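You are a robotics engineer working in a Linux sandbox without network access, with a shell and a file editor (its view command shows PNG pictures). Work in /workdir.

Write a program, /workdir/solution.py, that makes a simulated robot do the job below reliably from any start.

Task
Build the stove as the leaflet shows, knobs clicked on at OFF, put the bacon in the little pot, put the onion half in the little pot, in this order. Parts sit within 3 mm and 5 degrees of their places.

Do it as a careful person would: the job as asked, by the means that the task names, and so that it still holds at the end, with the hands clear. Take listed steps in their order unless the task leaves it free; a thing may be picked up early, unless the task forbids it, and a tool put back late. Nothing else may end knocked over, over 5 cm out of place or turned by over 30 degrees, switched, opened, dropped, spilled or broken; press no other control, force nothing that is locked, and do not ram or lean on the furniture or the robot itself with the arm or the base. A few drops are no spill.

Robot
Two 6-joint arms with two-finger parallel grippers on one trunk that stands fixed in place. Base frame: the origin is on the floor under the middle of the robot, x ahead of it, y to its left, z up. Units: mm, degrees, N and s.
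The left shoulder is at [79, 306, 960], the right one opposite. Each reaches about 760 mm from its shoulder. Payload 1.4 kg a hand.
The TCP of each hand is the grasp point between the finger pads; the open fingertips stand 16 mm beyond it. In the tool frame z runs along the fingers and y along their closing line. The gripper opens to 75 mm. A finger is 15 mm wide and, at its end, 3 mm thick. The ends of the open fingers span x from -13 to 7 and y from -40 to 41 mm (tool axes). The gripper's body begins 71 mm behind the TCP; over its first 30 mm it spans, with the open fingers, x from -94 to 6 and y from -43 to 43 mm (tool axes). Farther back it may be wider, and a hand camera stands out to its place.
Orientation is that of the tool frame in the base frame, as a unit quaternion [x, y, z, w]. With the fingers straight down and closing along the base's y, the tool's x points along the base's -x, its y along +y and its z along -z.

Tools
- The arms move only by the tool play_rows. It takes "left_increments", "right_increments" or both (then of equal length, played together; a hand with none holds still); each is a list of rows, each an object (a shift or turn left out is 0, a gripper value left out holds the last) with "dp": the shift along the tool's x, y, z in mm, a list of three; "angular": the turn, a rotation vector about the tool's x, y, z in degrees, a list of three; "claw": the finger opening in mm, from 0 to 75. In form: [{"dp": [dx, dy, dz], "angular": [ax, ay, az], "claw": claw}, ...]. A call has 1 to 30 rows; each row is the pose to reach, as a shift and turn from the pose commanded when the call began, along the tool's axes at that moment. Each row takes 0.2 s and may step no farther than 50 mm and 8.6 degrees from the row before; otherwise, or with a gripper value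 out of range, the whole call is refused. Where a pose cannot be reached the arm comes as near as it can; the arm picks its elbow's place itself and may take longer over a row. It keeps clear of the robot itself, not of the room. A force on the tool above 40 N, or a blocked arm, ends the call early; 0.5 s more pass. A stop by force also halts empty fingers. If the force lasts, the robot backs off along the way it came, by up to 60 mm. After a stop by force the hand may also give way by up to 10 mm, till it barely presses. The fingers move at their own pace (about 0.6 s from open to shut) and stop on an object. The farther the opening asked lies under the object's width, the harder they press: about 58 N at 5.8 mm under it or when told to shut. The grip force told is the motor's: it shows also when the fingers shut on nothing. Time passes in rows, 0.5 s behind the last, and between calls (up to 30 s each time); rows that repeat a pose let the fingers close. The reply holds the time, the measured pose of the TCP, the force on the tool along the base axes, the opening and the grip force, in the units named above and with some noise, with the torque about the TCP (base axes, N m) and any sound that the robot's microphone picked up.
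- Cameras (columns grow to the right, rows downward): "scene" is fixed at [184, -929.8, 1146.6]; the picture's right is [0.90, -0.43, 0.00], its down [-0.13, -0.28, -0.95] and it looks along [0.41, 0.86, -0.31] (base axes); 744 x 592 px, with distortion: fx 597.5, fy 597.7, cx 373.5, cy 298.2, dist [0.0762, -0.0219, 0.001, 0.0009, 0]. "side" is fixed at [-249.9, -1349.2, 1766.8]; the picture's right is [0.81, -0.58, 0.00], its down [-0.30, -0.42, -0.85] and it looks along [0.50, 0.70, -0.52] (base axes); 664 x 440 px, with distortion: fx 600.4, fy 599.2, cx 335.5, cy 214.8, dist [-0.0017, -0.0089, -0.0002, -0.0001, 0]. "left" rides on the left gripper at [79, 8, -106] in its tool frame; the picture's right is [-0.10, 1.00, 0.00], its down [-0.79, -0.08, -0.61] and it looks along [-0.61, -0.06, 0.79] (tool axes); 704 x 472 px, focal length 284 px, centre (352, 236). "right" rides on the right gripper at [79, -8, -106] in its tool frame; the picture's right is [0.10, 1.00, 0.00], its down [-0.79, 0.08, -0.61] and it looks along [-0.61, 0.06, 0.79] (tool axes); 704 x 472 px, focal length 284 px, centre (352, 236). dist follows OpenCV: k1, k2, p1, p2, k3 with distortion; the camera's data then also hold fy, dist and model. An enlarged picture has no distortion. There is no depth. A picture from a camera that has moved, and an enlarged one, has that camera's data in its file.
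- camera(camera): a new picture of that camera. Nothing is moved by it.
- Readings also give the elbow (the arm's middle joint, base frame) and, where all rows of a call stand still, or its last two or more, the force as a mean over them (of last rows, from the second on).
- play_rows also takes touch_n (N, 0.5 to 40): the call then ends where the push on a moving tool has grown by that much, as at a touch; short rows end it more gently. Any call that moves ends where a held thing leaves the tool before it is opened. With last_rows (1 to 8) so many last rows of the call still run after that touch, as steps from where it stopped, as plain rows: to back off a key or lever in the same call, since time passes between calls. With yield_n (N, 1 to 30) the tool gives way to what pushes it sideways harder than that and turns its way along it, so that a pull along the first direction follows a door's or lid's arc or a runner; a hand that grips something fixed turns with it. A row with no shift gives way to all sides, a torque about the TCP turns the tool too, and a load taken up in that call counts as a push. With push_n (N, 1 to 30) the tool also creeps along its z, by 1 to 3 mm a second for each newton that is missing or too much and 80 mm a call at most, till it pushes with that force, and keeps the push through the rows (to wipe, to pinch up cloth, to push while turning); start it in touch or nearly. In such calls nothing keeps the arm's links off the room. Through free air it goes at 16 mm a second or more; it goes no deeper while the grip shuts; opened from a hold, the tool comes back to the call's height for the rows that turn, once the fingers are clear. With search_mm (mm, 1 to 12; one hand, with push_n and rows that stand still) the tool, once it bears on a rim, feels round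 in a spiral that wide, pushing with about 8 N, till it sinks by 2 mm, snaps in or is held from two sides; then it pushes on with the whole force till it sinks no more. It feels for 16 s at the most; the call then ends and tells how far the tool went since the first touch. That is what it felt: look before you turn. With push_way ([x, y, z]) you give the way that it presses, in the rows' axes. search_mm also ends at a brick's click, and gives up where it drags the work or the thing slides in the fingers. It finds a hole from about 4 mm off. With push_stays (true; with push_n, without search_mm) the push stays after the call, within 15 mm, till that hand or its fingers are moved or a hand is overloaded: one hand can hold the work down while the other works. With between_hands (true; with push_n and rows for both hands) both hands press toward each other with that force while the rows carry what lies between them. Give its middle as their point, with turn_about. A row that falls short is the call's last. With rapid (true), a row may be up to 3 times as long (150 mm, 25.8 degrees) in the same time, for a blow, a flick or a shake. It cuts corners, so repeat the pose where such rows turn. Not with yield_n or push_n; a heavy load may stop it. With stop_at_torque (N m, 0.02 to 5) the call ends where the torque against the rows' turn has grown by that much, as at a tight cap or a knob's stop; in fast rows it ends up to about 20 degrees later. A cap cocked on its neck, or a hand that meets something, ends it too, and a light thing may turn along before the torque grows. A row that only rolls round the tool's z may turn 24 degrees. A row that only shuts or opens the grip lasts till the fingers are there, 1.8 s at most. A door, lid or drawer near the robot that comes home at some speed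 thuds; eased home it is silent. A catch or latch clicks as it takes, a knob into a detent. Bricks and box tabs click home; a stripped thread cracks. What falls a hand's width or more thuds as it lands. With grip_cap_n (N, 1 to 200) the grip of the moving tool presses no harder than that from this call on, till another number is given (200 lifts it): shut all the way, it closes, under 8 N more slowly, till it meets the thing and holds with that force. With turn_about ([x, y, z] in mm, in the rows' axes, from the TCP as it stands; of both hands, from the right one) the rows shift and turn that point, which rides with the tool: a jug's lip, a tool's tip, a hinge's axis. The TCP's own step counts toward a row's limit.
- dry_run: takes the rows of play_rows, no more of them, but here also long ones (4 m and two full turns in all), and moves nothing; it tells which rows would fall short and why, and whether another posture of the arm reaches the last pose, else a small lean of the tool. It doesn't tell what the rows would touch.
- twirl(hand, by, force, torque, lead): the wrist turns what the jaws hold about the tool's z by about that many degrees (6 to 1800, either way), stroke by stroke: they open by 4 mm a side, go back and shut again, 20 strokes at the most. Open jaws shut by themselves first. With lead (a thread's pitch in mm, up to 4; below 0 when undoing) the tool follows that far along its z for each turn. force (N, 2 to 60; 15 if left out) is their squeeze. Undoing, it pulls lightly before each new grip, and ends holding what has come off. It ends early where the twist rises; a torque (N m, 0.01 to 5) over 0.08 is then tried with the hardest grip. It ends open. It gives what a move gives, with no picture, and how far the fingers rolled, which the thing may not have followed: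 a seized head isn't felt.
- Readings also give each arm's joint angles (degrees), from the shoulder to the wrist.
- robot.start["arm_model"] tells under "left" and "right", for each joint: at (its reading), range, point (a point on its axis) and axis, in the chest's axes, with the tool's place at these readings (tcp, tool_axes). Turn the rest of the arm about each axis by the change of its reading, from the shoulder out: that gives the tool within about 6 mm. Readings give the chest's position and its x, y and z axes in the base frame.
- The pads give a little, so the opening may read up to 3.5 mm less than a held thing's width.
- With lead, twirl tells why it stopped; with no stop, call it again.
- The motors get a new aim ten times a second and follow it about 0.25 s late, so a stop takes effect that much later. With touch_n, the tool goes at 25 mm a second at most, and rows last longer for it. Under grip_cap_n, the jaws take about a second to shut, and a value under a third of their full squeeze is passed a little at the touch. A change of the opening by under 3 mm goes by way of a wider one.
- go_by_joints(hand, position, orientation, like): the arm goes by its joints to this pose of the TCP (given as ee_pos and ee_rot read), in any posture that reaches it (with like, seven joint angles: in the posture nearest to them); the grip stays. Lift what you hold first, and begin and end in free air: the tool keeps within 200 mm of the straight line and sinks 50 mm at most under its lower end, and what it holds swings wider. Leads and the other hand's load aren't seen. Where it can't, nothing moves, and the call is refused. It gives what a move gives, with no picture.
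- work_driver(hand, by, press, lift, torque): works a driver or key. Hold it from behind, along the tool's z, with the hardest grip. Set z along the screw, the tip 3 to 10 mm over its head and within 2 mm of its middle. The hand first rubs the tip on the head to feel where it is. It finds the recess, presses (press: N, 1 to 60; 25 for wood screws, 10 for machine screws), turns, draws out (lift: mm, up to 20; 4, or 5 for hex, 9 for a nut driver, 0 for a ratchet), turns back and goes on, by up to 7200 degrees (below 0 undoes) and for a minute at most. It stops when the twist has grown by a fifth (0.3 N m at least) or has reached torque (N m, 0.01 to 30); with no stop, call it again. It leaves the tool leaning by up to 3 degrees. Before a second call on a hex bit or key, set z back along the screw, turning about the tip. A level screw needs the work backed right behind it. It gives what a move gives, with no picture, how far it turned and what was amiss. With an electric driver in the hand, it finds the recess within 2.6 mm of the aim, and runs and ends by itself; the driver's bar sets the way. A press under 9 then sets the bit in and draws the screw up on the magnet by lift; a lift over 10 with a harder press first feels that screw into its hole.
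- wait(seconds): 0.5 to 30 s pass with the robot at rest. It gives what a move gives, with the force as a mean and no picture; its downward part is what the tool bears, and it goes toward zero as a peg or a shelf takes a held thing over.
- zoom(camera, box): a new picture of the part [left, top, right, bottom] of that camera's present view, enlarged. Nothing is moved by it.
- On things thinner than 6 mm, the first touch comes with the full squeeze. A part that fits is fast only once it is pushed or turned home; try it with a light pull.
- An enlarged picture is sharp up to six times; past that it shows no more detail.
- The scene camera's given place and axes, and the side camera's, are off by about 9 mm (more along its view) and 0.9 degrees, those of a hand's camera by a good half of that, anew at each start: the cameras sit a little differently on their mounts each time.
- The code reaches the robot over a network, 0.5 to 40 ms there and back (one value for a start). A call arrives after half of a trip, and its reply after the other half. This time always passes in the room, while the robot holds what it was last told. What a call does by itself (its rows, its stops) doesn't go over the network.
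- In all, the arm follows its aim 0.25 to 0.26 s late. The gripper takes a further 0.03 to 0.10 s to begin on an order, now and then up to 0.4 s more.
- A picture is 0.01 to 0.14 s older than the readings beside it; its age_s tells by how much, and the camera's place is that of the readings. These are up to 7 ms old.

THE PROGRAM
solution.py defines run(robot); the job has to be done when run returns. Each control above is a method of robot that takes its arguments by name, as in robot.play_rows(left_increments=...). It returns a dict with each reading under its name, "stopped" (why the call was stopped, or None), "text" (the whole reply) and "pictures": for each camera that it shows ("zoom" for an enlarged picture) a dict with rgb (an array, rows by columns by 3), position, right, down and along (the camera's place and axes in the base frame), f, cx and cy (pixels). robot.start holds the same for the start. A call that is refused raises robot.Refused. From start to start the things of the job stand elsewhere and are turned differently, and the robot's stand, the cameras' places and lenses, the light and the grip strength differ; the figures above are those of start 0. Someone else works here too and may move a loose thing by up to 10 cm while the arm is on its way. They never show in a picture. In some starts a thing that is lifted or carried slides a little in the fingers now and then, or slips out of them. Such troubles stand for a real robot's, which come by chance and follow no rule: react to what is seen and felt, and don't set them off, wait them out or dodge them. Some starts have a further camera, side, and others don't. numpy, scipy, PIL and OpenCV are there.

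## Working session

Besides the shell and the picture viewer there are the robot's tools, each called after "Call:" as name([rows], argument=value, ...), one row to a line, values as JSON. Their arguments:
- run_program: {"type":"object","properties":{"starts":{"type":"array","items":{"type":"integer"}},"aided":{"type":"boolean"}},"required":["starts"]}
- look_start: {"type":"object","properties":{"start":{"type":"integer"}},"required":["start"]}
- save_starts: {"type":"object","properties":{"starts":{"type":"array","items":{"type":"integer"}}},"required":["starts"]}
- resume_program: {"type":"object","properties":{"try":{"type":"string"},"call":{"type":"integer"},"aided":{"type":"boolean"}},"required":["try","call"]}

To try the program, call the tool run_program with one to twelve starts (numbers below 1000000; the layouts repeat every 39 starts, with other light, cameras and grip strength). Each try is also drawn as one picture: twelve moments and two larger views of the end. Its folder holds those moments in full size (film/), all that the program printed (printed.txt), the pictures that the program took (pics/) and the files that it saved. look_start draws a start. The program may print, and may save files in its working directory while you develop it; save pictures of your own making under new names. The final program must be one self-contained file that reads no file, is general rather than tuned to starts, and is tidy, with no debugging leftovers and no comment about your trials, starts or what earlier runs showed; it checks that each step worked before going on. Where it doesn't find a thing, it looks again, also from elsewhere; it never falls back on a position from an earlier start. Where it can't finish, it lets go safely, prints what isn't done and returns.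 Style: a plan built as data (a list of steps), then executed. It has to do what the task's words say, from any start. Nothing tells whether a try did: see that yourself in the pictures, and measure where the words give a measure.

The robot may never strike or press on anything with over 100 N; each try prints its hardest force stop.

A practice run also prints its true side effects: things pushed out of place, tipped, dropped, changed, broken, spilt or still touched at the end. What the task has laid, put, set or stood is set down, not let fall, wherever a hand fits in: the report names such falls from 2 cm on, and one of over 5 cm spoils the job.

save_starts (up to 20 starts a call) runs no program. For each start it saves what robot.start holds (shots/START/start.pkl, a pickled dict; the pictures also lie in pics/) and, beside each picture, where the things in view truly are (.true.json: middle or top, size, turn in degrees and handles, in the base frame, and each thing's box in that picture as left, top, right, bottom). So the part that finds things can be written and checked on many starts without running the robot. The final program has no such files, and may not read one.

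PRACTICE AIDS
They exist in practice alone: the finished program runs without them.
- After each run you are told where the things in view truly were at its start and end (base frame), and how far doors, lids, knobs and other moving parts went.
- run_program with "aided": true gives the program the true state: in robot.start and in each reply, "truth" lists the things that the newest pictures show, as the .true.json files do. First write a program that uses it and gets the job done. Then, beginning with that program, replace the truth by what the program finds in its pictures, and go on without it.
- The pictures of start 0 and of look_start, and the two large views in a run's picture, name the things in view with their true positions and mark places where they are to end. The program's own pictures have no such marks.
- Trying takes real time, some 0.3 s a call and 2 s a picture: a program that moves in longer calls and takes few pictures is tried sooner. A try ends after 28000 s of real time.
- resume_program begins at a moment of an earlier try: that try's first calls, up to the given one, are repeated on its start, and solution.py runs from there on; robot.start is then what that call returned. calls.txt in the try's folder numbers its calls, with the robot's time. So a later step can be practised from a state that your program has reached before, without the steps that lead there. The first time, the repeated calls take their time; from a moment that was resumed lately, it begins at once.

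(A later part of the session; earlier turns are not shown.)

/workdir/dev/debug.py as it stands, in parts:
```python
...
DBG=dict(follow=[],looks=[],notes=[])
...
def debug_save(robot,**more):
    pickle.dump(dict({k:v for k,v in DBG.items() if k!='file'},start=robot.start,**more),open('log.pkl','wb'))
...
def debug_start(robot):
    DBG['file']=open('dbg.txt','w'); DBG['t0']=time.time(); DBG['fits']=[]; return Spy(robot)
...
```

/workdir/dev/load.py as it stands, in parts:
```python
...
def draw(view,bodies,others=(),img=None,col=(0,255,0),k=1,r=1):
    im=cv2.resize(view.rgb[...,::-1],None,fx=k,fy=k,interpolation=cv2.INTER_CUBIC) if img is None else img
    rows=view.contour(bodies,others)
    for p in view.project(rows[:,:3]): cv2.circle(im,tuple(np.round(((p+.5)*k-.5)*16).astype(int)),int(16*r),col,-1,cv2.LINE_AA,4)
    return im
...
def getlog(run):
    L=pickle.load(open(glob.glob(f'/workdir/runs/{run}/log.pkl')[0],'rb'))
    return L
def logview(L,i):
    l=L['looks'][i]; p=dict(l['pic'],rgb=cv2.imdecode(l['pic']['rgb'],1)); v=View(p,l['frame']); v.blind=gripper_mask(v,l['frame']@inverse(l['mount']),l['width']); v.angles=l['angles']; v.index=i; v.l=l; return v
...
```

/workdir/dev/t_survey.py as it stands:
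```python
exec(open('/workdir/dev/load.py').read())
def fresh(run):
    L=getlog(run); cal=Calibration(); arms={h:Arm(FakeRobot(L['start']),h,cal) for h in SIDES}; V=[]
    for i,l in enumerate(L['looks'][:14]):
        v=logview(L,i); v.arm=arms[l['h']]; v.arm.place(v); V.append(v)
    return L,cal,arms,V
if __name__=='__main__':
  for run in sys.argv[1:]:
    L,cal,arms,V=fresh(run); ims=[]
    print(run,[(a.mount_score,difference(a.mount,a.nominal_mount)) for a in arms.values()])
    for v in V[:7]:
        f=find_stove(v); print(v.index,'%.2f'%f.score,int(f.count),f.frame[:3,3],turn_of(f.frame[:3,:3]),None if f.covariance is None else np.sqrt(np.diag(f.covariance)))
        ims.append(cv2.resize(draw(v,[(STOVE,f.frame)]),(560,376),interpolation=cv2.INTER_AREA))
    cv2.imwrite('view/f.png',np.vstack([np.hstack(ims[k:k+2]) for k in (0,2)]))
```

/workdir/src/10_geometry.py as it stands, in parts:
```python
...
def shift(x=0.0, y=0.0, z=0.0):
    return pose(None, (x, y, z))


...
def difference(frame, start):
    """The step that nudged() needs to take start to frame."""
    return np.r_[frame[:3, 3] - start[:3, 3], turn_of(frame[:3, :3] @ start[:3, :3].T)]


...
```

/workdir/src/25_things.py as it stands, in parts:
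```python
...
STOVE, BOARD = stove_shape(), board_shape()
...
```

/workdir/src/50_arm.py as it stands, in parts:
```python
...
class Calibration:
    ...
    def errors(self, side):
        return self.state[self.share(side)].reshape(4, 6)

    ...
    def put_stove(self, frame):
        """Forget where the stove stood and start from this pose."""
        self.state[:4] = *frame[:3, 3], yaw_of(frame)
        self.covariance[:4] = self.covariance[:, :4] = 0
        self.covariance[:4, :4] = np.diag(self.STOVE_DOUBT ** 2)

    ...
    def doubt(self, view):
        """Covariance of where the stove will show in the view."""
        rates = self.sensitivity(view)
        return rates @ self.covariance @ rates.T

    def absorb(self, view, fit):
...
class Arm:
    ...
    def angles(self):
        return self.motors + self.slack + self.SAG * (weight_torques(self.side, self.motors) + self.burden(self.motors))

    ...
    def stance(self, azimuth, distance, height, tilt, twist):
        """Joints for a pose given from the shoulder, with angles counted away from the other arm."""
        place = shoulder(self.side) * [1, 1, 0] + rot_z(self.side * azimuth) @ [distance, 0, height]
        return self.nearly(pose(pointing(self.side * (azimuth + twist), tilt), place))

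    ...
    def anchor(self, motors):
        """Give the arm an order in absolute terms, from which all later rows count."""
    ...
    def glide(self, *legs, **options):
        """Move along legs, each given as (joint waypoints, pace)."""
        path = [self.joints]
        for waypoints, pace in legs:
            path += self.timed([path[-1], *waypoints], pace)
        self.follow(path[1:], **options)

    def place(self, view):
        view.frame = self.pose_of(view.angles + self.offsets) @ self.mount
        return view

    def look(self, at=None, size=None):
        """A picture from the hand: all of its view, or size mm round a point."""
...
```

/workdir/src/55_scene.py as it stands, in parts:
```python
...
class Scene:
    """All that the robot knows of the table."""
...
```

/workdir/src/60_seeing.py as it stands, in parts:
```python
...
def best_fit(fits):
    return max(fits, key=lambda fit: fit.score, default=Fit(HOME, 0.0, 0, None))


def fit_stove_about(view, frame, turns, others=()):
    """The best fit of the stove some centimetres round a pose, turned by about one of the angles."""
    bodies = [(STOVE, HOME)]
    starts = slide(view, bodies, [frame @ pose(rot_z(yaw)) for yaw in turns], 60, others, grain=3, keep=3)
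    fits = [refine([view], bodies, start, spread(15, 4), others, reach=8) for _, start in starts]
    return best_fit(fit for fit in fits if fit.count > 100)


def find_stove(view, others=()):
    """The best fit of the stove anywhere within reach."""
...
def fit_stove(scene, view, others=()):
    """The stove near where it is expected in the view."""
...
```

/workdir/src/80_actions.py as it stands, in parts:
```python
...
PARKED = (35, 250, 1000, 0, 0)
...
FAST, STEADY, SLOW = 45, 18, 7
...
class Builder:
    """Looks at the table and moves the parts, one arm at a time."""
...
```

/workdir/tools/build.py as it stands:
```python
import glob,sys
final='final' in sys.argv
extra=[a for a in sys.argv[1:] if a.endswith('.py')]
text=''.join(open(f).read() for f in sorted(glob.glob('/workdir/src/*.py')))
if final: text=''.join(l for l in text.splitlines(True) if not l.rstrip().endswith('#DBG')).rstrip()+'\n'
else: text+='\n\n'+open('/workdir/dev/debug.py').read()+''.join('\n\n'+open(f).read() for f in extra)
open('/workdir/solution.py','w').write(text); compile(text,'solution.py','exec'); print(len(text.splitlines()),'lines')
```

```bash
cd /workdir && export OMP_NUM_THREADS=1 && python - <<'EOF'
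exec(open('/workdir/dev/t_survey.py').read().split("if __name__")[0])
L,cal,arms,V=fresh('017_start0')
f=find_stove(V[1]); print(f.frame[:3,3]); cal.put_stove(f.frame); cal.absorb(V[1],f); sc=Scene(cal); print(cal.state[:4],cal.errors(1))
for i in (4,5,6,2):
    v=V[i]; v.arm.place(v); g=fit_stove(sc,v); print(i,np.sqrt(np.diag(cal.doubt(v))),g.score,difference(g.frame,sc.stove))
    g=fit_stove_about(v,sc.stove,range(-8,9,4)); print('   about',g.score,difference(g.frame,sc.stove))
    if i==4: cv2.imwrite('view/f.png',np.hstack([draw(v,[(STOVE,sc.stove)],img=draw(v,[(STOVE,g.frame)]),col=(0,0,255)),v.rgb[...,::-1]]))
EOF
head -3 runs/017_start0/calls.txt; sed -n 8,14p runs/017_start0/calls.txt | cut -c1-200
```

```text
[602.8   57.75 780.34]
[645.87  70.32 787.64 -89.71] [[ 0.03  0.01 -0.14 -5.4   0.52 -0.3 ]
 [-0.16 -0.03 -0.29  0.01  0.05 -0.  ]
 [ 0.01 -0.    0.02 -0.   -0.02  0.  ]
 [ 0.    0.   -0.   -0.    0.   -0.  ]]
4 [13.23  5.11  2.75  0.53  0.32  0.15] 0.7808749820008584 [-35.8   21.22 -58.6    3.34   7.46  -0.11]
   about 0.7808749820008584 [-35.8   21.22 -58.6    3.34   7.46  -0.11]
5 [13.51  4.09  3.46  0.64  0.54  0.16] 0.7707936128234979 [13.97 -2.63 -3.51 -0.18  0.56 -0.08]
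   about 0.7707936128234979 [13.97 -2.63 -3.51 -0.18  0.56 -0.08]
6 [12.49  4.4   2.62  0.41  0.76  0.17] 0.7552188581658695 [ 8.69  1.47 -0.55 -0.24 -0.59  0.02]
   about 0.7552188581658695 [ 8.69  1.47 -0.55 -0.24 -0.59  0.02]
2 [16.49  6.28  3.28  0.69  0.42  0.15] 0.7782223669710971 [13.22 -5.4  -0.67  0.03  0.04 -0.05]
   about 0.7782223669710971 [13.22 -5.4  -0.67  0.03  0.04 -0.05]
1 1.1 s go_by_joints
2 2.3 s go_by_joints
3 4.3 s play_rows
8 9.4 s camera
9 11.6 s play_rows
10 11.6 s camera
11 17.1 s play_rows
12 17.1 s camera
13 19.5 s play_rows
14 19.5 s camera
```

View /workdir/view/f.png

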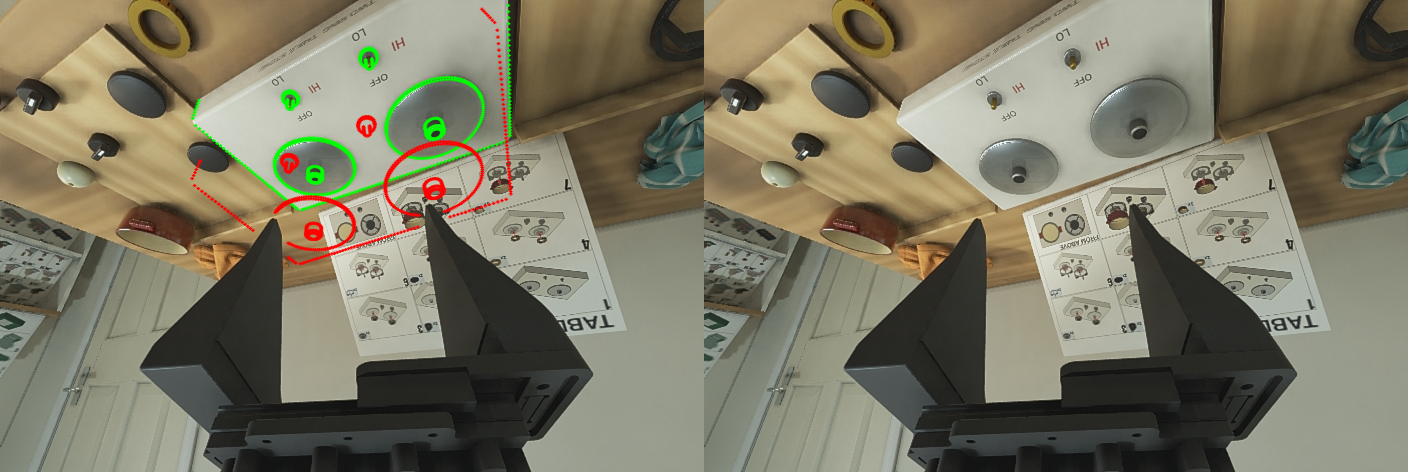

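```bash
cd /workdir && export OMP_NUM_THREADS=1 && python - <<'EOF'
exec(open('/workdir/dev/t_survey.py').read().split("if __name__")[0])
L=getlog('017_start0')
for k in (8,10,11,12,14):
    n,kw,r=L['calls'][k]; print(k+1,n,len(kw.get('left_increments',[])),{a:b for a,b in r.items() if a.startswith(('left','clock'))})
print(L['follow'][4]['path'].round(1)[-6:], L['follow'][4]['order'])
for i in (4,5): print({k:v for k,v in L['looks'][i]['pic'].items() if k!='rgb'})
EOF
```

```text
9 play_rows 8 {'clock': 11.6, 'left_ee_pos': [255.6, 165.9, 1001.2], 'left_ee_rot': [0.302, 0.952, 0.014, -0.037], 'left_wrist_force': [2.6, -3.1, 0.8], 'left_mean force': [2.72, -1.85, 1.44], 'left_wrist_torque': [-0.03, 0.03, -0.04], 'left_width': 75.0, 'left_finger_force': 0.0, 'left_joint angles': [34.7, 6.1, 0.0, 94.3, 84.1, 90.2, -0.5], 'left_elbow': [100.1, 272.3, 1221.5], "left joints allow a turn about the tool's z of": [120.0, -120.0]}
11 play_rows 10 {'clock': 17.1, 'left_ee_pos': [500.1, 126.3, 960.1], 'left_ee_rot': [0.177, 0.979, -0.024, 0.095], 'left_wrist_force': [6.2, -2.2, 2.6], 'left_mean force': [0.44, -0.37, -0.24], 'left_wrist_torque': [0.06, 0.02, 0.0], 'left_width': 75.0, 'left_finger_force': 0.1, 'left_joint angles': [21.3, 54.1, 0.0, 28.9, 85.8, 89.4, 0.8], 'left_elbow': [278.7, 217.0, 1114.4], "left joints allow a turn about the tool's z of": [120.0, -120.0]}
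12 camera 0 {}
13 play_rows 8 {'clock': 19.5, 'left_ee_pos': [474.4, 82.2, 883.1], 'left_ee_rot': [-0.079, 0.995, 0.04, 0.034], 'left_wrist_force': [-1.9, 2.2, 0.8], 'left_mean force': [-2.0, 1.44, 0.25], 'left_wrist_torque': [-0.02, 0.0, -0.05], 'left_width': 75.0, 'left_finger_force': 0.0, 'left_joint angles': [26.7, 60.6, 0.0, 34.9, 83.6, 96.0, 35.8], 'left_elbow': [280.8, 189.4, 1088.8], "left joints allow a turn about the tool's z of": [30.0, -80.0]}
15 play_rows 11 {'clock': 22.4, 'left_ee_pos': [519.5, 188.1, 899.9], 'left_ee_rot': [0.387, 0.908, -0.108, 0.123], 'left_wrist_force': [6.0, -1.9, 0.7], 'left_mean force': [6.71, -1.54, 0.93], 'left_wrist_torque': [0.05, 0.05, 0.05], 'left_width': 75.0, 'left_finger_force': 0.2, 'left_joint angles': [11.3, 45.4, 0.0, 58.8, 64.2, 75.0, -33.3], 'left_elbow': [265.8, 258.1, 1142.5], "left joints allow a turn about the tool's z of": [80.0, -160.0]}
[[30.7 20.8 73.7 79.  90.5 -0.5]
 [28.6 27.9 63.6 79.1 90.4 -0.4]
 [26.4 35.3 52.9 79.2 90.3 -0.3]
 [24.1 43.1 41.7 79.4 90.1 -0.2]
 [22.1 50.  31.9 79.5 90.  -0. ]
 [21.4 52.3 28.6 79.6 90.  -0. ]] [20.9  53.05 27.75 85.41 88.73  1.07]
{'position': array([ 409.8,  169.2, 1049.3]), 'right': array([0.44, 0.9 , 0.01]), 'down': array([ 0.59, -0.29,  0.76]), 'along': array([ 0.68, -0.33, -0.65]), 'f': 283.8, 'cx': 352.0, 'cy': 236.0, 'age_s': 0.028}
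{'position': array([387. ,  68.3, 983.8]), 'right': array([-0.07,  0.99,  0.08]), 'down': array([ 0.75, -0.01,  0.66]), 'along': array([ 0.66,  0.1 , -0.75]), 'f': 283.8, 'cx': 352.0, 'cy': 236.0, 'age_s': 0.023}
```

```bash
cd /workdir && cat > dev/x_probe.py <<'EOF'
def run(robot):
    robot=debug_start(robot)
    b=Builder(robot); arm=b.arms[0]
    for a in b.arms: a.anchor(a.stance(*PARKED))
    def go(q,pace=FAST):
        arm.glide(([np.array(q,float)],pace),rest=2); arm.look()
    go([35,32,52,84,90,0]); go([35,6,94,84,90,0])
    go([21,52,28.6,84,90,0]); robot.wait(seconds=2); arm.look()
    for j3 in (45,38,33,29,26,24,29,35):
        go([21,52+(28.6-j3)/2,j3,84,90,0],STEADY)
    go([35,6,94,84,90,0]); go([21,52,28.6,84,90,0]); arm.look(); robot.wait(seconds=1); arm.look()
    debug_save(robot)
EOF
python tools/build.py dev/x_probe.py
```

```text
1879 lines
```

Call:
run_program(starts=[0], aided=true)

```text
start 0: the program ran to its end; ended at 33 s after 33 calls; force stops 0; side effects: none; picture: runs/018_start0/film.png
truly, at the start (base frame, mm): table stove middle [632.0, 75.0, 775.0], turned -88.0 degrees; alloy ring base middle [485.0, 305.0, 758.0], turned -90.0 degrees; brass flame ring middle [456.0, 82.0, 746.0], turned -32.0 degrees; black flame cover middle [498.0, -145.0, 756.0], turned 89.0 degrees; pan support middle [478.0, 448.0, 774.0], turned -69.0 degrees; alloy ring base middle [466.0, 210.0, 749.0], turned 96.0 degrees; brass flame ring middle [465.0, -63.0, 746.0], turned 143.0 degrees; black flame cover middle [605.0, -153.0, 756.0], turned 65.0 degrees; pan support middle [670.0, 448.0, 774.0], turned -45.0 degrees; little pot middle [693.0, -379.0, 776.0], turned 139.0 degrees; stove knob middle [449.0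, -246.0, 762.0], turned 13.0 degrees; stove knob middle [525.0, -262.0, 762.0], turned 9.0 degrees; bacon middle [417.0, -318.0, 758.0], turned 14.0 degrees; little pot top [693.0, -375.0, 752.0], turned -41.0 degrees; onion half middle [541.0, -363.0, 763.0], turned -166.0 degrees; stove grate board middle [600.0, 390.0, 759.0], turned -90.0 degrees
truly, at the end (base frame, mm): table stove middle [632.0, 75.0, 775.0], turned -88.0 degrees; alloy ring base middle [485.0, 305.0, 758.0], turned -90.0 degrees; brass flame ring middle [456.0, 82.0, 746.0], turned -32.0 degrees; black flame cover middle [498.0, -145.0, 756.0], turned 89.0 degrees; pan support middle [478.0, 448.0, 774.0], turned -69.0 degrees; alloy ring base middle [466.0, 210.0, 749.0], turned 96.0 degrees; brass flame ring middle [465.0, -63.0, 746.0], turned 143.0 degrees; black flame cover middle [605.0, -153.0, 756.0], turned 65.0 degrees; pan support middle [670.0, 448.0, 774.0], turned -45.0 degrees; little pot middle [693.0, -379.0, 776.0], turned 139.0 degrees; stove knob middle [449.0, -246.0, 762.0], turned 13.0 degrees; stove knob middle [525.0, -262.0, 762.0], turned 9.0 degrees; bacon middle [417.0, -318.0, 758.0], turned 14.0 degrees; little pot top [693.0, -375.0, 752.0], turned -41.0 degrees; onion half middle [541.0, -363.0, 763.0], turned -166.0 degrees; stove grate board middle [600.0, 390.0, 759.0], turned -90.0 degrees
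```

```bash
cd /workdir && export OMP_NUM_THREADS=1 && python - <<'EOF'
exec(open('/workdir/dev/t_survey.py').read().split("if __name__")[0])
L,cal,arms,V=fresh('018_start0'); a=arms['left']
for i in range(14,len(L['looks'])):
    v=logview(L,i); v.arm=a; a.place(v); V.append(v)
f=find_stove(V[0]); cal.put_stove(f.frame); cal.absorb(V[0],f); sc=Scene(cal)
for v in V[1:]:
    a.place(v); g=fit_stove_about(v,sc.stove,range(-8,9,4)); print(v.index,v.angles,v.l['pic']['age_s'],'%.2f'%g.score,difference(g.frame,sc.stove))
EOF
```

```text
1 [34.81  5.54 93.8  83.49 90.22 -0.55] 0.04 0.69 [-6.82 -7.5   0.36 -0.74 -0.44 -0.15]
2 [21.03 56.11 25.32 87.05 89.89  0.65] 0.022 0.19 [ 12.49  13.12 -10.29  -3.45   5.14  -9.34]
3 [21.03 55.71 24.86 86.74 89.89  0.65] 0.037 0.79 [ 5.17  2.9   1.86  0.09  0.24 -0.1 ]
4 [21.03 40.8  47.98 81.96 89.89 -0.23] 0.018 0.75 [ 40.72 -16.13  62.06  -3.1   -6.85  -0.12]
5 [21.03 46.96 38.23 84.75 89.89  0.12] 0.041 0.78 [-0.89  3.48 -0.67 -0.07  0.14 -0.1 ]
6 [21.03 49.58 33.35 83.01 89.89  0.12] 0.031 0.78 [ 1.27  4.49  0.67  0.14  0.05 -0.09]
7 [21.03 51.78 28.5  84.88 89.89  0.12] 0.043 0.79 [ 3.6   3.94  1.62  0.19  0.03 -0.06]
8 [21.03 55.55 22.8  84.55 89.89  0.12] 0.033 0.79 [ 3.89  5.22 -1.45  0.57  0.74 -0.07]
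9 [21.03 54.14 25.33 83.38 89.89  0.12] 0.046 0.79 [ 8.86  2.95  4.44  0.24 -0.01 -0.07]
10 [21.03 50.29 31.43 84.16 89.89  0.12] 0.026 0.78 [ 4.82  3.15  3.35  0.03 -0.17 -0.07]
11 [21.03 47.8  36.28 83.43 89.89  0.12] 0.049 0.79 [-0.27  4.52 -0.85  0.06  0.1  -0.07]
12 [35.28  5.69 96.29 84.22 89.98 -0.03] 0.031 0.78 [ -2.21 -11.63  11.48  -2.65  -2.07   0.  ]
13 [21.04 55.24 26.69 84.79 89.98  0.48] 0.022 0.18 [10.44 12.22  0.08 -5.23  6.85 -9.57]
14 [21.04 55.42 26.81 84.83 89.98  0.49] 0.049 0.18 [ 9.39 13.38 -0.4  -6.85  8.03 -9.62]
15 [21.04 54.88 26.17 84.36 89.98  0.49] 0.029 0.78 [ -8.48  10.5  -14.18   1.1    1.94  -0.08]
```

```bash
cd /workdir && cat > dev/x_probe.py <<'EOF'
def run(robot):
    robot=debug_start(robot)
    b=Builder(robot); arm=b.arms[0]; T=[]
    for a in b.arms: a.anchor(a.stance(*PARKED))
    def go(q,pace=FAST,dts=(0,.1,.1,.1,.1,.2,.2,.3,.4,.5,1)):
        arm.glide(([np.array(q,float)],pace),rest=2); t=0
        for dt in dts:
            time.sleep(dt); t+=dt; arm.look(); T.append((t,DBG['calls'][-1][2].get('clock')))
    go([35,32,52,84,90,0],dts=(3,)); go([35,6,94,84,90,0],dts=(0,.2,.3,2))
    go([21,52,28.6,84,90,0])
    go([21,44,45,84,90,0],STEADY)
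    go([20,30,90,40,90,0],dts=(0,.2,.3,2))
    debug_save(robot,T=T)
EOF
python tools/build.py dev/x_probe.py
```

```text
1880 lines
```

Call:
run_program(starts=[0], aided=true)

```text
start 0: the program ran to its end; ended at 30 s after 38 calls; force stops 0; side effects: none; picture: runs/019_start0/film.png
truly, at the start (base frame, mm): table stove middle [632.0, 75.0, 775.0], turned -88.0 degrees; alloy ring base middle [485.0, 305.0, 758.0], turned -90.0 degrees; brass flame ring middle [456.0, 82.0, 746.0], turned -32.0 degrees; black flame cover middle [498.0, -145.0, 756.0], turned 89.0 degrees; pan support middle [478.0, 448.0, 774.0], turned -69.0 degrees; alloy ring base middle [466.0, 210.0, 749.0], turned 96.0 degrees; brass flame ring middle [465.0, -63.0, 746.0], turned 143.0 degrees; black flame cover middle [605.0, -153.0, 756.0], turned 65.0 degrees; pan support middle [670.0, 448.0, 774.0], turned -45.0 degrees; little pot middle [693.0, -379.0, 776.0], turned 139.0 degrees; stove knob middle [449.0, -246.0, 762.0], turned 13.0 degrees; stove knob middle [525.0, -262.0, 762.0], turned 9.0 degrees; bacon middle [417.0, -318.0, 758.0], turned 14.0 degrees; little pot top [693.0, -375.0, 752.0], turned -41.0 degrees; onion half middle [541.0, -363.0, 763.0], turned -166.0 degrees; stove grate board middle [600.0, 390.0, 759.0], turned -90.0 degrees
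truly, at the end (base frame, mm): table stove middle [632.0, 75.0, 775.0], turned -88.0 degrees; alloy ring base middle [485.0, 305.0, 758.0], turned -90.0 degrees; brass flame ring middle [456.0, 82.0, 746.0], turned -32.0 degrees; black flame cover middle [498.0, -145.0, 756.0], turned 89.0 degrees; pan support middle [478.0, 448.0, 774.0], turned -69.0 degrees; alloy ring base middle [466.0, 210.0, 749.0], turned 96.0 degrees; brass flame ring middle [465.0, -63.0, 746.0], turned 143.0 degrees; black flame cover middle [605.0, -153.0, 756.0], turned 65.0 degrees; pan support middle [670.0, 448.0, 774.0], turned -45.0 degrees; little pot middle [693.0, -379.0, 776.0], turned 139.0 degrees; stove knob middle [449.0, -246.0, 762.0], turned 13.0 degrees; stove knob middle [525.0, -262.0, 762.0], turned 9.0 degrees; bacon middle [417.0, -318.0, 758.0], turned 14.0 degrees; little pot top [693.0, -375.0, 752.0], turned -41.0 degrees; onion half middle [541.0, -363.0, 763.0], turned -166.0 degrees; stove grate board middle [600.0, 390.0, 759.0], turned -90.0 degrees
```

```bash
cd /workdir && export OMP_NUM_THREADS=1 && python - <<'EOF'
exec(open('/workdir/dev/t_survey.py').read().split("if __name__")[0])
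L,cal,arms,V=fresh('019_start0'); a=arms['left']
for i in range(14,len(L['looks'])):
    v=logview(L,i); v.arm=a; a.place(v); V.append(v)
f=find_stove(V[0]); cal.put_stove(f.frame); cal.absorb(V[0],f); sc=Scene(cal)
for v,t in zip(V[1:],L['T'][1:]):
    a.place(v); g=best_fit([fit_stove_about(v,shift(z=dz)@sc.stove,(0,)) for dz in (0,-50)]); print(v.index,'%.1f'%t[0],t[1],v.angles[1:4],v.l['pic']['age_s'],'%.2f'%g.score,difference(g.frame,sc.stove))
EOF
```

```text
1 0.0 None [ 5.74 93.67 83.65] 0.039 0.71 [-7.12 -6.82 -0.04 -0.65 -0.18 -0.04]
2 0.2 None [ 5.74 93.65 83.66] 0.033 0.71 [-7.18 -6.7   0.18 -0.62 -0.13 -0.01]
3 0.5 None [ 5.74 93.65 83.68] 0.027 0.73 [-7.13 -6.54  0.16 -0.59 -0.14 -0.02]
4 2.5 None [ 5.74 93.65 83.7 ] 0.035 0.72 [-7.2  -6.53  0.39 -0.54 -0.22  0.02]
5 0.0 None [55.71 27.   86.36] 0.05 0.79 [-51.25  28.05 -63.52   3.43   7.86  -0.01]
6 0.1 None [55.24 26.68 86.36] 0.043 0.78 [-54.62  29.75 -64.91   3.69   8.39  -0.01]
7 0.2 None [54.69 26.29 86.2 ] 0.047 0.78 [-56.17  30.87 -63.92   3.81   8.59  -0.02]
8 0.3 None [54.69 26.17 85.92] 0.031 0.78 [-52.    29.14 -57.81   3.62   8.01   0.02]
9 0.4 None [54.71 26.14 85.86] 0.034 0.78 [-45.16  26.16 -51.56   3.21   7.1    0.02]
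10 0.6 None [54.73 26.14 85.83] 0.038 0.79 [-35.43  21.81 -41.87   2.61   5.78   0.01]
11 0.8 None [54.73 26.14 85.82] 0.032 0.79 [-25.65  17.42 -31.59   2.02   4.41   0.01]
12 1.1 None [54.73 26.14 85.8 ] 0.026 0.79 [-12.26  11.47 -16.95   1.19   2.49   0.02]
13 1.5 None [54.8  26.18 85.79] 0.03 0.78 [ 3.21  4.52  1.17  0.15  0.22 -0.  ]
14 2.0 None [54.88 26.27 85.84] 0.035 0.79 [ 4.37  3.93  2.12  0.09  0.12 -0.01]
15 3.0 None [54.88 26.27 85.84] 0.03 0.78 [ 4.4   3.88  2.06  0.08  0.12 -0.03]
16 0.0 None [41.05 47.27 82.33] 0.044 0.77 [ 35.79 -13.35  54.13  -2.72  -5.89  -0.08]
17 0.1 None [41.05 47.36 82.48] 0.038 0.76 [ 30.85 -11.21  45.71  -2.38  -4.95  -0.06]
18 0.2 None [41.04 47.37 82.53] 0.031 0.76 [25.61 -8.92 37.81 -2.   -4.16 -0.07]
19 0.3 None [41.04 47.37 82.56] 0.035 0.77 [20.14 -6.54 29.96 -1.63 -3.32 -0.06]
20 0.4 None [41.04 47.37 82.56] 0.039 0.77 [14.74 -4.04 22.01 -1.24 -2.36 -0.09]
21 0.6 None [41.04 47.35 82.56] 0.032 0.76 [ 5.76 -0.18  9.75 -0.64 -1.06 -0.08]
22 0.8 None [41.   47.18 82.49] 0.036 0.78 [-1.98  3.4  -0.14 -0.13  0.02 -0.04]
23 1.1 None [40.97 47.11 82.46] 0.04 0.78 [-3.37  4.04 -1.87 -0.04  0.23 -0.07]
24 1.5 None [40.97 47.09 82.46] 0.035 0.77 [-3.31  4.03 -1.79 -0.05  0.2  -0.07]
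25 2.0 None [40.97 47.07 82.46] 0.039 0.78 [-3.2   4.   -1.64 -0.06  0.17 -0.07]
26 3.0 None [40.97 47.05 82.46] 0.044 0.77 [-3.16  3.99 -1.59 -0.05  0.16 -0.07]
27 0.0 None [29.61 91.18 40.03] 0.025 0.74 [-7.58  8.17 -1.51  0.39  0.04  0.1 ]
28 0.2 None [29.61 91.16 40.03] 0.018 0.73 [-7.61  8.16 -1.5   0.38  0.05  0.1 ]
29 0.5 None [29.61 91.16 40.04] 0.023 0.73 [-7.7   8.16 -1.58  0.39  0.07  0.11]
30 2.5 None [29.61 91.12 40.04] 0.02 0.73 [-7.76  7.94 -1.75  0.39  0.07  0.09]
```

```bash
cd /workdir && cat > dev/x_probe.py <<'EOF'
def run(robot):
    robot=debug_start(robot)
    b=Builder(robot); arm=b.arms[0]; T=[]; P=[]; W=[]
    for a in b.arms: a.anchor(a.stance(*PARKED))
    def go(q,pace=FAST,rest=2):
        arm.glide(([np.array(q,float)],pace),rest=rest)
    go([35,32,52,84,90,0]); time.sleep(3); arm.look(); T.append('ref')
    go([35,6,94,84,90,0]); go([21,52,28.6,84,90,0])
    for dt in (0,.3,.5,2): time.sleep(dt); P.append(robot.camera(camera='scene')['pictures']['scene']['rgb'])
    go([35,6,94,84,90,0]); go([21,52,28.6,84,90,0],rest=0)
    for k in range(5): W.append(robot.wait(seconds=.5)['text'])
    # transients right after moves with no rest
    for a,bb,pace in (([21,44,45,84,90,0],[21,34,65,74,90,0],18),([21,34,65,74,90,0],[21,44,45,84,90,0],18),([21,24,85,64,90,0],[21,44,45,84,90,0],45),([21,44,45,84,90,0],[21,50,33,84,90,0],18),([21,50,33,84,90,0],[21,44,45,84,90,0],18),([21,44,45,84,90,0],[21,52,28,84,90,0],4),([21,52,28,84,90,0],[21,44,45,84,90,0],4),([21,10,110,45,90,0],[21,34,65,74,90,0],45)):
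        go(a); time.sleep(3); go(bb,pace,rest=0); arm.look(); T.append((a[2],bb[2],pace,len(DBG['follow'][-1]['path']))); time.sleep(2.5); arm.look(); T.append('later')
    debug_save(robot,T=T,P=P,W=W)
EOF
python tools/build.py dev/x_probe.py
```

```text
1882 lines
```

Call:
run_program(starts=[0], aided=true)

```text
start 0: the program ran to its end; ended at 99 s after 49 calls; force stops 0; side effects: none; picture: runs/020_start0/film.png
truly, at the start (base frame, mm): table stove middle [632.0, 75.0, 775.0], turned -88.0 degrees; alloy ring base middle [485.0, 305.0, 758.0], turned -90.0 degrees; brass flame ring middle [456.0, 82.0, 746.0], turned -32.0 degrees; black flame cover middle [498.0, -145.0, 756.0], turned 89.0 degrees; pan support middle [478.0, 448.0, 774.0], turned -69.0 degrees; alloy ring base middle [466.0, 210.0, 749.0], turned 96.0 degrees; brass flame ring middle [465.0, -63.0, 746.0], turned 143.0 degrees; black flame cover middle [605.0, -153.0, 756.0], turned 65.0 degrees; pan support middle [670.0, 448.0, 774.0], turned -45.0 degrees; little pot middle [693.0, -379.0, 776.0], turned 139.0 degrees; stove knob middle [449.0, -246.0, 762.0], turned 13.0 degrees; stove knob middle [525.0, -262.0, 762.0], turned 9.0 degrees; bacon middle [417.0, -318.0, 758.0], turned 14.0 degrees; little pot top [693.0, -375.0, 752.0], turned -41.0 degrees; onion half middle [541.0, -363.0, 763.0], turned -166.0 degrees; stove grate board middle [600.0, 390.0, 759.0], turned -90.0 degrees
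truly, at the end (base frame, mm): table stove middle [632.0, 75.0, 775.0], turned -88.0 degrees; alloy ring base middle [485.0, 305.0, 758.0], turned -90.0 degrees; brass flame ring middle [456.0, 82.0, 746.0], turned -32.0 degrees; black flame cover middle [498.0, -145.0, 756.0], turned 89.0 degrees; pan support middle [478.0, 448.0, 774.0], turned -69.0 degrees; alloy ring base middle [466.0, 210.0, 749.0], turned 96.0 degrees; brass flame ring middle [465.0, -63.0, 746.0], turned 143.0 degrees; black flame cover middle [605.0, -153.0, 756.0], turned 65.0 degrees; pan support middle [670.0, 448.0, 774.0], turned -45.0 degrees; little pot middle [693.0, -379.0, 776.0], turned 139.0 degrees; stove knob middle [449.0, -246.0, 762.0], turned 13.0 degrees; stove knob middle [525.0, -262.0, 762.0], turned 9.0 degrees; bacon middle [417.0, -318.0, 758.0], turned 14.0 degrees; little pot top [693.0, -375.0, 752.0], turned -41.0 degrees; onion half middle [541.0, -363.0, 763.0], turned -166.0 degrees; stove grate board middle [600.0, 390.0, 759.0], turned -90.0 degrees
```

```bash
cd /workdir && export OMP_NUM_THREADS=1 && python - <<'EOF'
exec(open('/workdir/dev/t_survey.py').read().split("if __name__")[0])
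L,cal,arms,V=fresh('020_start0'); a=arms['left']
for i in range(14,len(L['looks'])):
    v=logview(L,i); v.arm=a; a.place(v); V.append(v)
f=find_stove(V[0]); cal.put_stove(f.frame); cal.absorb(V[0],f); sc=Scene(cal)
for v,t in zip(V[1:],L['T'][1:]):
    a.place(v); g=best_fit([fit_stove_about(v,shift(z=dz)@sc.stove,(0,)) for dz in (0,-50,50)]); print(v.index,t,v.angles[1:4],'%.2f'%g.score,difference(g.frame,sc.stove))
for w in L['W']: print([l for l in w.splitlines() if l.startswith(('left_ee_pos','left_wrist','left_joint an','left_elbow'))])
P=L['P']; cv2.imwrite('view/f.png',np.hstack([np.dstack([P[0][...,1],P[3][...,1],P[3][...,1]]),P[3][...,::-1]]))
EOF
```

```text
1 (45, 65, 18, 4) [33.96 65.   74.01] 0.75 [-5.76  3.5  -2.39 -0.23  0.2  -0.05]
2 later [33.96 64.98 73.93] 0.75 [-6.06  3.65 -2.25 -0.19  0.26 -0.06]
3 (65, 45, 18, 4) [43.45 45.82 82.88] 0.76 [-3.31  4.28 -1.99 -0.14  0.31 -0.02]
4 later [43.46 45.9  83.05] 0.77 [-2.09  3.87 -0.6  -0.25  0.1  -0.04]
5 (85, 45, 45, 4) [44.2  44.1  83.63] 0.79 [-19.94  12.12 -22.7    1.02   2.7   -0.1 ]
6 later [43.97 43.86 83.66] 0.77 [-1.73  4.35 -1.31 -0.22 -0.06 -0.04]
7 (45, 33, 18, 4) [50.03 32.75 84.65] 0.79 [-11.09  10.71 -15.22   0.92   1.95  -0.03]
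8 later [50.03 32.63 84.47] 0.79 [ 0.85  5.45 -0.62  0.15  0.14 -0.02]
9 (33, 45, 18, 4) [43.42 46.7  83.86] 0.76 [ 4.51  0.41  8.08 -0.82 -0.95 -0.01]
10 later [43.42 46.94 84.07] 0.76 [-2.59  3.02 -0.84 -0.34  0.11 -0.04]
11 (45, 28, 4, 16) [54.03 25.18 85.04] 0.79 [-1.24  7.2  -7.44  0.77  1.29 -0.04]
12 later [54.03 25.05 84.8 ] 0.79 [ 6.4   3.97  3.26  0.23  0.1  -0.06]
13 (28, 45, 4, 15) [43.98 45.02 84.25] 0.76 [-3.41  3.51 -2.18 -0.27  0.15 -0.06]
14 later [43.96 45.02 84.28] 0.76 [-3.37  3.53 -2.16 -0.25  0.18 -0.05]
15 (110, 65, 45, 4) [34.09 65.28 73.52] 0.76 [-6.81  4.04 -2.57 -0.11  0.36 -0.05]
16 later [33.95 65.43 73.93] 0.75 [-4.85  3.04 -0.98 -0.27  0.04 -0.05]
['left_ee_pos: [508.3, 127.5, 966.4]', 'left_wrist_force: [6.3, -2.9, 1.5]', 'left_wrist_torque: [-0.01, 0.05, 0.0]', 'left_joint angles: [21.0, 53.7, 0.0, 28.2, 84.6, 90.0, 0.8]', 'left_elbow: [276.1, 217.6, 1117.0]']
['left_ee_pos: [509.1, 128.0, 966.4]', 'left_wrist_force: [6.2, -2.3, 1.8]', 'left_wrist_torque: [-0.02, 0.06, 0.0]', 'left_joint angles: [20.9, 53.9, 0.0, 27.9, 84.6, 89.9, 0.8]', 'left_elbow: [277.5, 214.8, 1117.4]']
['left_ee_pos: [509.0, 128.2, 966.2]', 'left_wrist_force: [5.8, -3.2, 1.9]', 'left_wrist_torque: [0.0, 0.04, 0.02]', 'left_joint angles: [20.9, 53.9, 0.0, 27.9, 84.6, 89.9, 0.8]', 'left_elbow: [277.5, 214.8, 1117.4]']
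['left_ee_pos: [509.0, 128.2, 966.2]', 'left_wrist_force: [6.3, -3.0, 0.9]', 'left_wrist_torque: [-0.02, 0.01, -0.01]', 'left_joint angles: [20.9, 53.8, 0.0, 28.0, 84.6, 89.9, 0.8]', 'left_elbow: [277.5, 214.8, 1117.4]']
['left_ee_pos: [509.0, 128.3, 966.3]', 'left_wrist_force: [4.9, -3.1, 2.1]', 'left_wrist_torque: [0.02, 0.08, 0.0]', 'left_joint angles: [20.9, 53.8, 0.0, 28.0, 84.6, 89.9, 0.8]', 'left_elbow: [277.5, 214.8, 1117.4]']
```

```bash
cd /workdir && ls src dev tools && wc -l src/* && cat src/00_head.py src/10_geometry.py src/40_kinematics.py
```

```text
dev:
__pycache__
armerr.pkl
ba.py
debug.py
exp.py
finger.pkl
kin.py
load.py
par1.pkl
par2.pkl
par3.pkl
shapes0.py
t2.py
t_arm.py
t_ba.py
t_ba2.py
t_ba3.py
t_bac.py
t_band.py
t_bias.py
t_board.py
t_col.py
t_col2.py
t_dry.py
t_find.py
t_fing.py
t_fit.py
t_fits.py
t_follow.py
t_plan.py
t_reg.py
t_reg2.py
t_show.py
t_survey.py
x_fine.py
x_probe.py
x_survey.py

src:
00_head.py
10_geometry.py
20_shapes_core.py
25_things.py
30_vision_core.py
35_colours.py
40_kinematics.py
45_gripper.py
50_arm.py
55_scene.py
60_seeing.py
70_planning.py
80_actions.py
90_run.py

tools:
build.py
dbg.sh
lay.py
mont.py
plot.py
   13 src/00_head.py
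   90 src/10_geometry.py
  133 src/20_shapes_core.py
  163 src/25_things.py
  186 src/30_vision_core.py
   70 src/35_colours.py
   79 src/40_kinematics.py
   61 src/45_gripper.py
  285 src/50_arm.py
  137 src/55_scene.py
  121 src/60_seeing.py
  107 src/70_planning.py
  346 src/80_actions.py
   35 src/90_run.py
 1826 total
"""Build the table stove as its leaflet shows, then put the bacon and the onion half in the little pot."""

import itertools
import math
import re
from collections import namedtuple

import cv2
import numpy as np
from scipy.ndimage import maximum_filter
from scipy.spatial.transform import Rotation


# ---------------------------------------------------------------- geometry

UP = np.array([0.0, 0.0, 1.0])


def turn(vector):
    """Rotation matrix of a rotation vector given in degrees."""
    return cv2.Rodrigues(np.radians(np.asarray(vector, float)))[0]


def rot_x(angle):
    c, s = math.cos(math.radians(angle)), math.sin(math.radians(angle))
    return np.array([[1, 0, 0], [0, c, -s], [0, s, c]])


def rot_y(angle):
    c, s = math.cos(math.radians(angle)), math.sin(math.radians(angle))
    return np.array([[c, 0, s], [0, 1, 0], [-s, 0, c]])


def rot_z(angle):
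    c, s = math.cos(math.radians(angle)), math.sin(math.radians(angle))
    return np.array([[c, -s, 0], [s, c, 0], [0, 0, 1]])


def pointing(azimuth, tilt):
    """Tool axes with the fingers down, leant by tilt towards the azimuth and closing across it."""
    return rot_z(azimuth) @ rot_y(180 - tilt)


def turn_of(rotation):
    """Rotation vector, in degrees, of a rotation matrix."""
    return np.degrees(Rotation.from_matrix(rotation).as_rotvec())


def pose(rotation=None, position=None):
    result = np.eye(4)
    if rotation is not None:
        result[:3, :3] = rotation
    if position is not None:
        result[:3, 3] = position
    return result


def shift(x=0.0, y=0.0, z=0.0):
    return pose(None, (x, y, z))


def inverse(frame):
    return pose(frame[:3, :3].T, -frame[:3, :3].T @ frame[:3, 3])


def carry(frame, points):
    return np.asarray(points, float) @ frame[:3, :3].T + frame[:3, 3]


def nudged(frame, step):
    """The frame shifted by step[:3] and turned about its own origin by step[3:], in the outer axes."""
    return pose(turn(step[3:]) @ frame[:3, :3], frame[:3, 3] + step[:3])


def difference(frame, start):
    """The step that nudged() needs to take start to frame."""
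    return np.r_[frame[:3, 3] - start[:3, 3], turn_of(frame[:3, :3] @ start[:3, :3].T)]


def unit(vectors):
    return vectors / np.maximum(np.linalg.norm(vectors, axis=-1, keepdims=True), 1e-9)


def length(vector):
    return float(np.linalg.norm(vector))


def wrap(angle, period=360.0):
    return (angle + period / 2) % period - period / 2


def heading(vector):
    return math.degrees(math.atan2(vector[1], vector[0]))


def yaw_of(frame):
    return heading(frame[:3, 0])


def lean_of(frame):
    return math.degrees(math.acos(min(1.0, max(-1.0, frame[2, 2]))))


# ---------------------------------------------------------------- the arm's geometry

SIDES = {"left": 1, "right": -1}
SHOULDER = np.array([60.0, 300.0, 960.0])
SHOULDER_LINK, UPPER_ARM, FOREARM, WRIST_LINK, FOREARM_BEND = 20.0, 264.0, 252.24, 74.0, 103.76
WRIST_TO_TCP = np.array([44.0, 0.0, 166.3])
STRETCHED = FOREARM_BEND - 90
LOWEST = np.array([-145.0, -85.0, STRETCHED + 10, -85.0, 6.0, -115.0])
HIGHEST = np.array([170.0, 115.0, 165.0, 85.0, 174.0, 115.0])


def shoulder(side):
    return SHOULDER * [1, side, 1]


def chain(side, joints):
    """The tool's pose, and a point on each joint's axis with that axis."""
    swing = rot_z(-side * joints[0])
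    points = [shoulder(side), shoulder(side) + swing[:, 0] * SHOULDER_LINK]
    points.append(points[1] + swing @ rot_y(joints[1])[:, 2] * UPPER_ARM)
    points.append(points[2] + swing @ rot_y(joints[1] + joints[2] - FOREARM_BEND)[:, 0] * FOREARM)
    pitched = swing @ rot_y(joints[1] + joints[2] + joints[3])
    points += [points[3] + pitched[:, 2] * WRIST_LINK] * 2
    rotation = pitched @ rot_x(-side * (joints[4] - 90)) @ rot_z(-side * joints[5])
    axes = [-side * UP, *[swing[:, 1]] * 3, -side * pitched[:, 0], -side * rotation[:, 2]]
    return pose(rotation, points[4] + rotation @ WRIST_TO_TCP), np.array(points), np.array(axes)


def forward(side, joints):
    return chain(side, joints)[0]


def jacobian(side, joints, point):
    """How a point that rides with the tool shifts and turns for each degree of each joint."""
    _, points, axes = chain(side, joints)
    return np.c_[np.radians(np.cross(axes, point - points)), axes].T


def backward(side, tools):
    """Joint angles for one tool pose or an array of them. Out of reach, the elbow comes out below STRETCHED."""
    rotation = tools[..., :3, :3]
    wrist = tools[..., :3, 3] - rotation @ WRIST_TO_TCP - shoulder(side)
    swing = np.arctan2(wrist[..., 1], wrist[..., 0])
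    cos, sin = np.cos(swing)[..., None], np.sin(swing)[..., None]
    out = cos * rotation[..., 0, :] + sin * rotation[..., 1, :]
    across = cos * rotation[..., 1, :] - sin * rotation[..., 0, :]
    pitch = np.arctan2(out[..., 2], rotation[..., 2, 2]) % (2 * math.pi)
    sway, roll = -np.arcsin(np.clip(across[..., 2], -1, 1)), np.arctan2(across[..., 0], across[..., 1])
    far = np.hypot(wrist[..., 0], wrist[..., 1]) - SHOULDER_LINK - WRIST_LINK * np.sin(pitch)
    high = wrist[..., 2] - WRIST_LINK * np.cos(pitch)
    bend = (far ** 2 + high ** 2 - UPPER_ARM ** 2 - FOREARM ** 2) / (2 * UPPER_ARM * FOREARM)
    elbow = np.arccos(np.clip(bend, -1, 1))
    lift = np.arctan2(far, high) - np.arctan2(FOREARM * np.sin(elbow), UPPER_ARM + FOREARM * np.cos(elbow))
    joints = np.degrees(np.stack([-side * swing, lift, elbow, pitch - lift - elbow, -side * sway, -side * roll], -1))
    joints[..., 2] -= 100 * np.maximum(bend - 1, 0)
    return joints + [0, 0, STRETCHED, -STRETCHED, 90, 0]


def spare_travel(joints):
    """Degrees left to the nearest joint limit; below zero where a pose cannot be reached."""
    return np.minimum(joints - LOWEST, HIGHEST - joints).min(-1)


def weight_torques(side, joints):
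    """Torques (N m) on the joints from the arm's own weight."""
    tool, points, axes = chain(side, joints)
    places = [points[1:3].mean(0), points[2:4].mean(0), points[3], points[4], carry(tool, [-44, 0, -120])]
    torques = np.zeros(6)
    for place, weight, last in zip(places, (11.8, 9.8, 3.9, 3.9, 8.8), (2, 3, 4, 5, 6)):
        torques[:last] += (axes[:last] * np.cross(UP, place - points[:last])).sum(1) * weight / 1000
    return torques


def load_torques(side, joints, point):
    """Torques (N m) on the joints from each newton that hangs at a point of the tool."""
    tool, points, axes = chain(side, joints)
    return (axes * np.cross(UP, carry(tool, point) - points)).sum(1) / 1000
```

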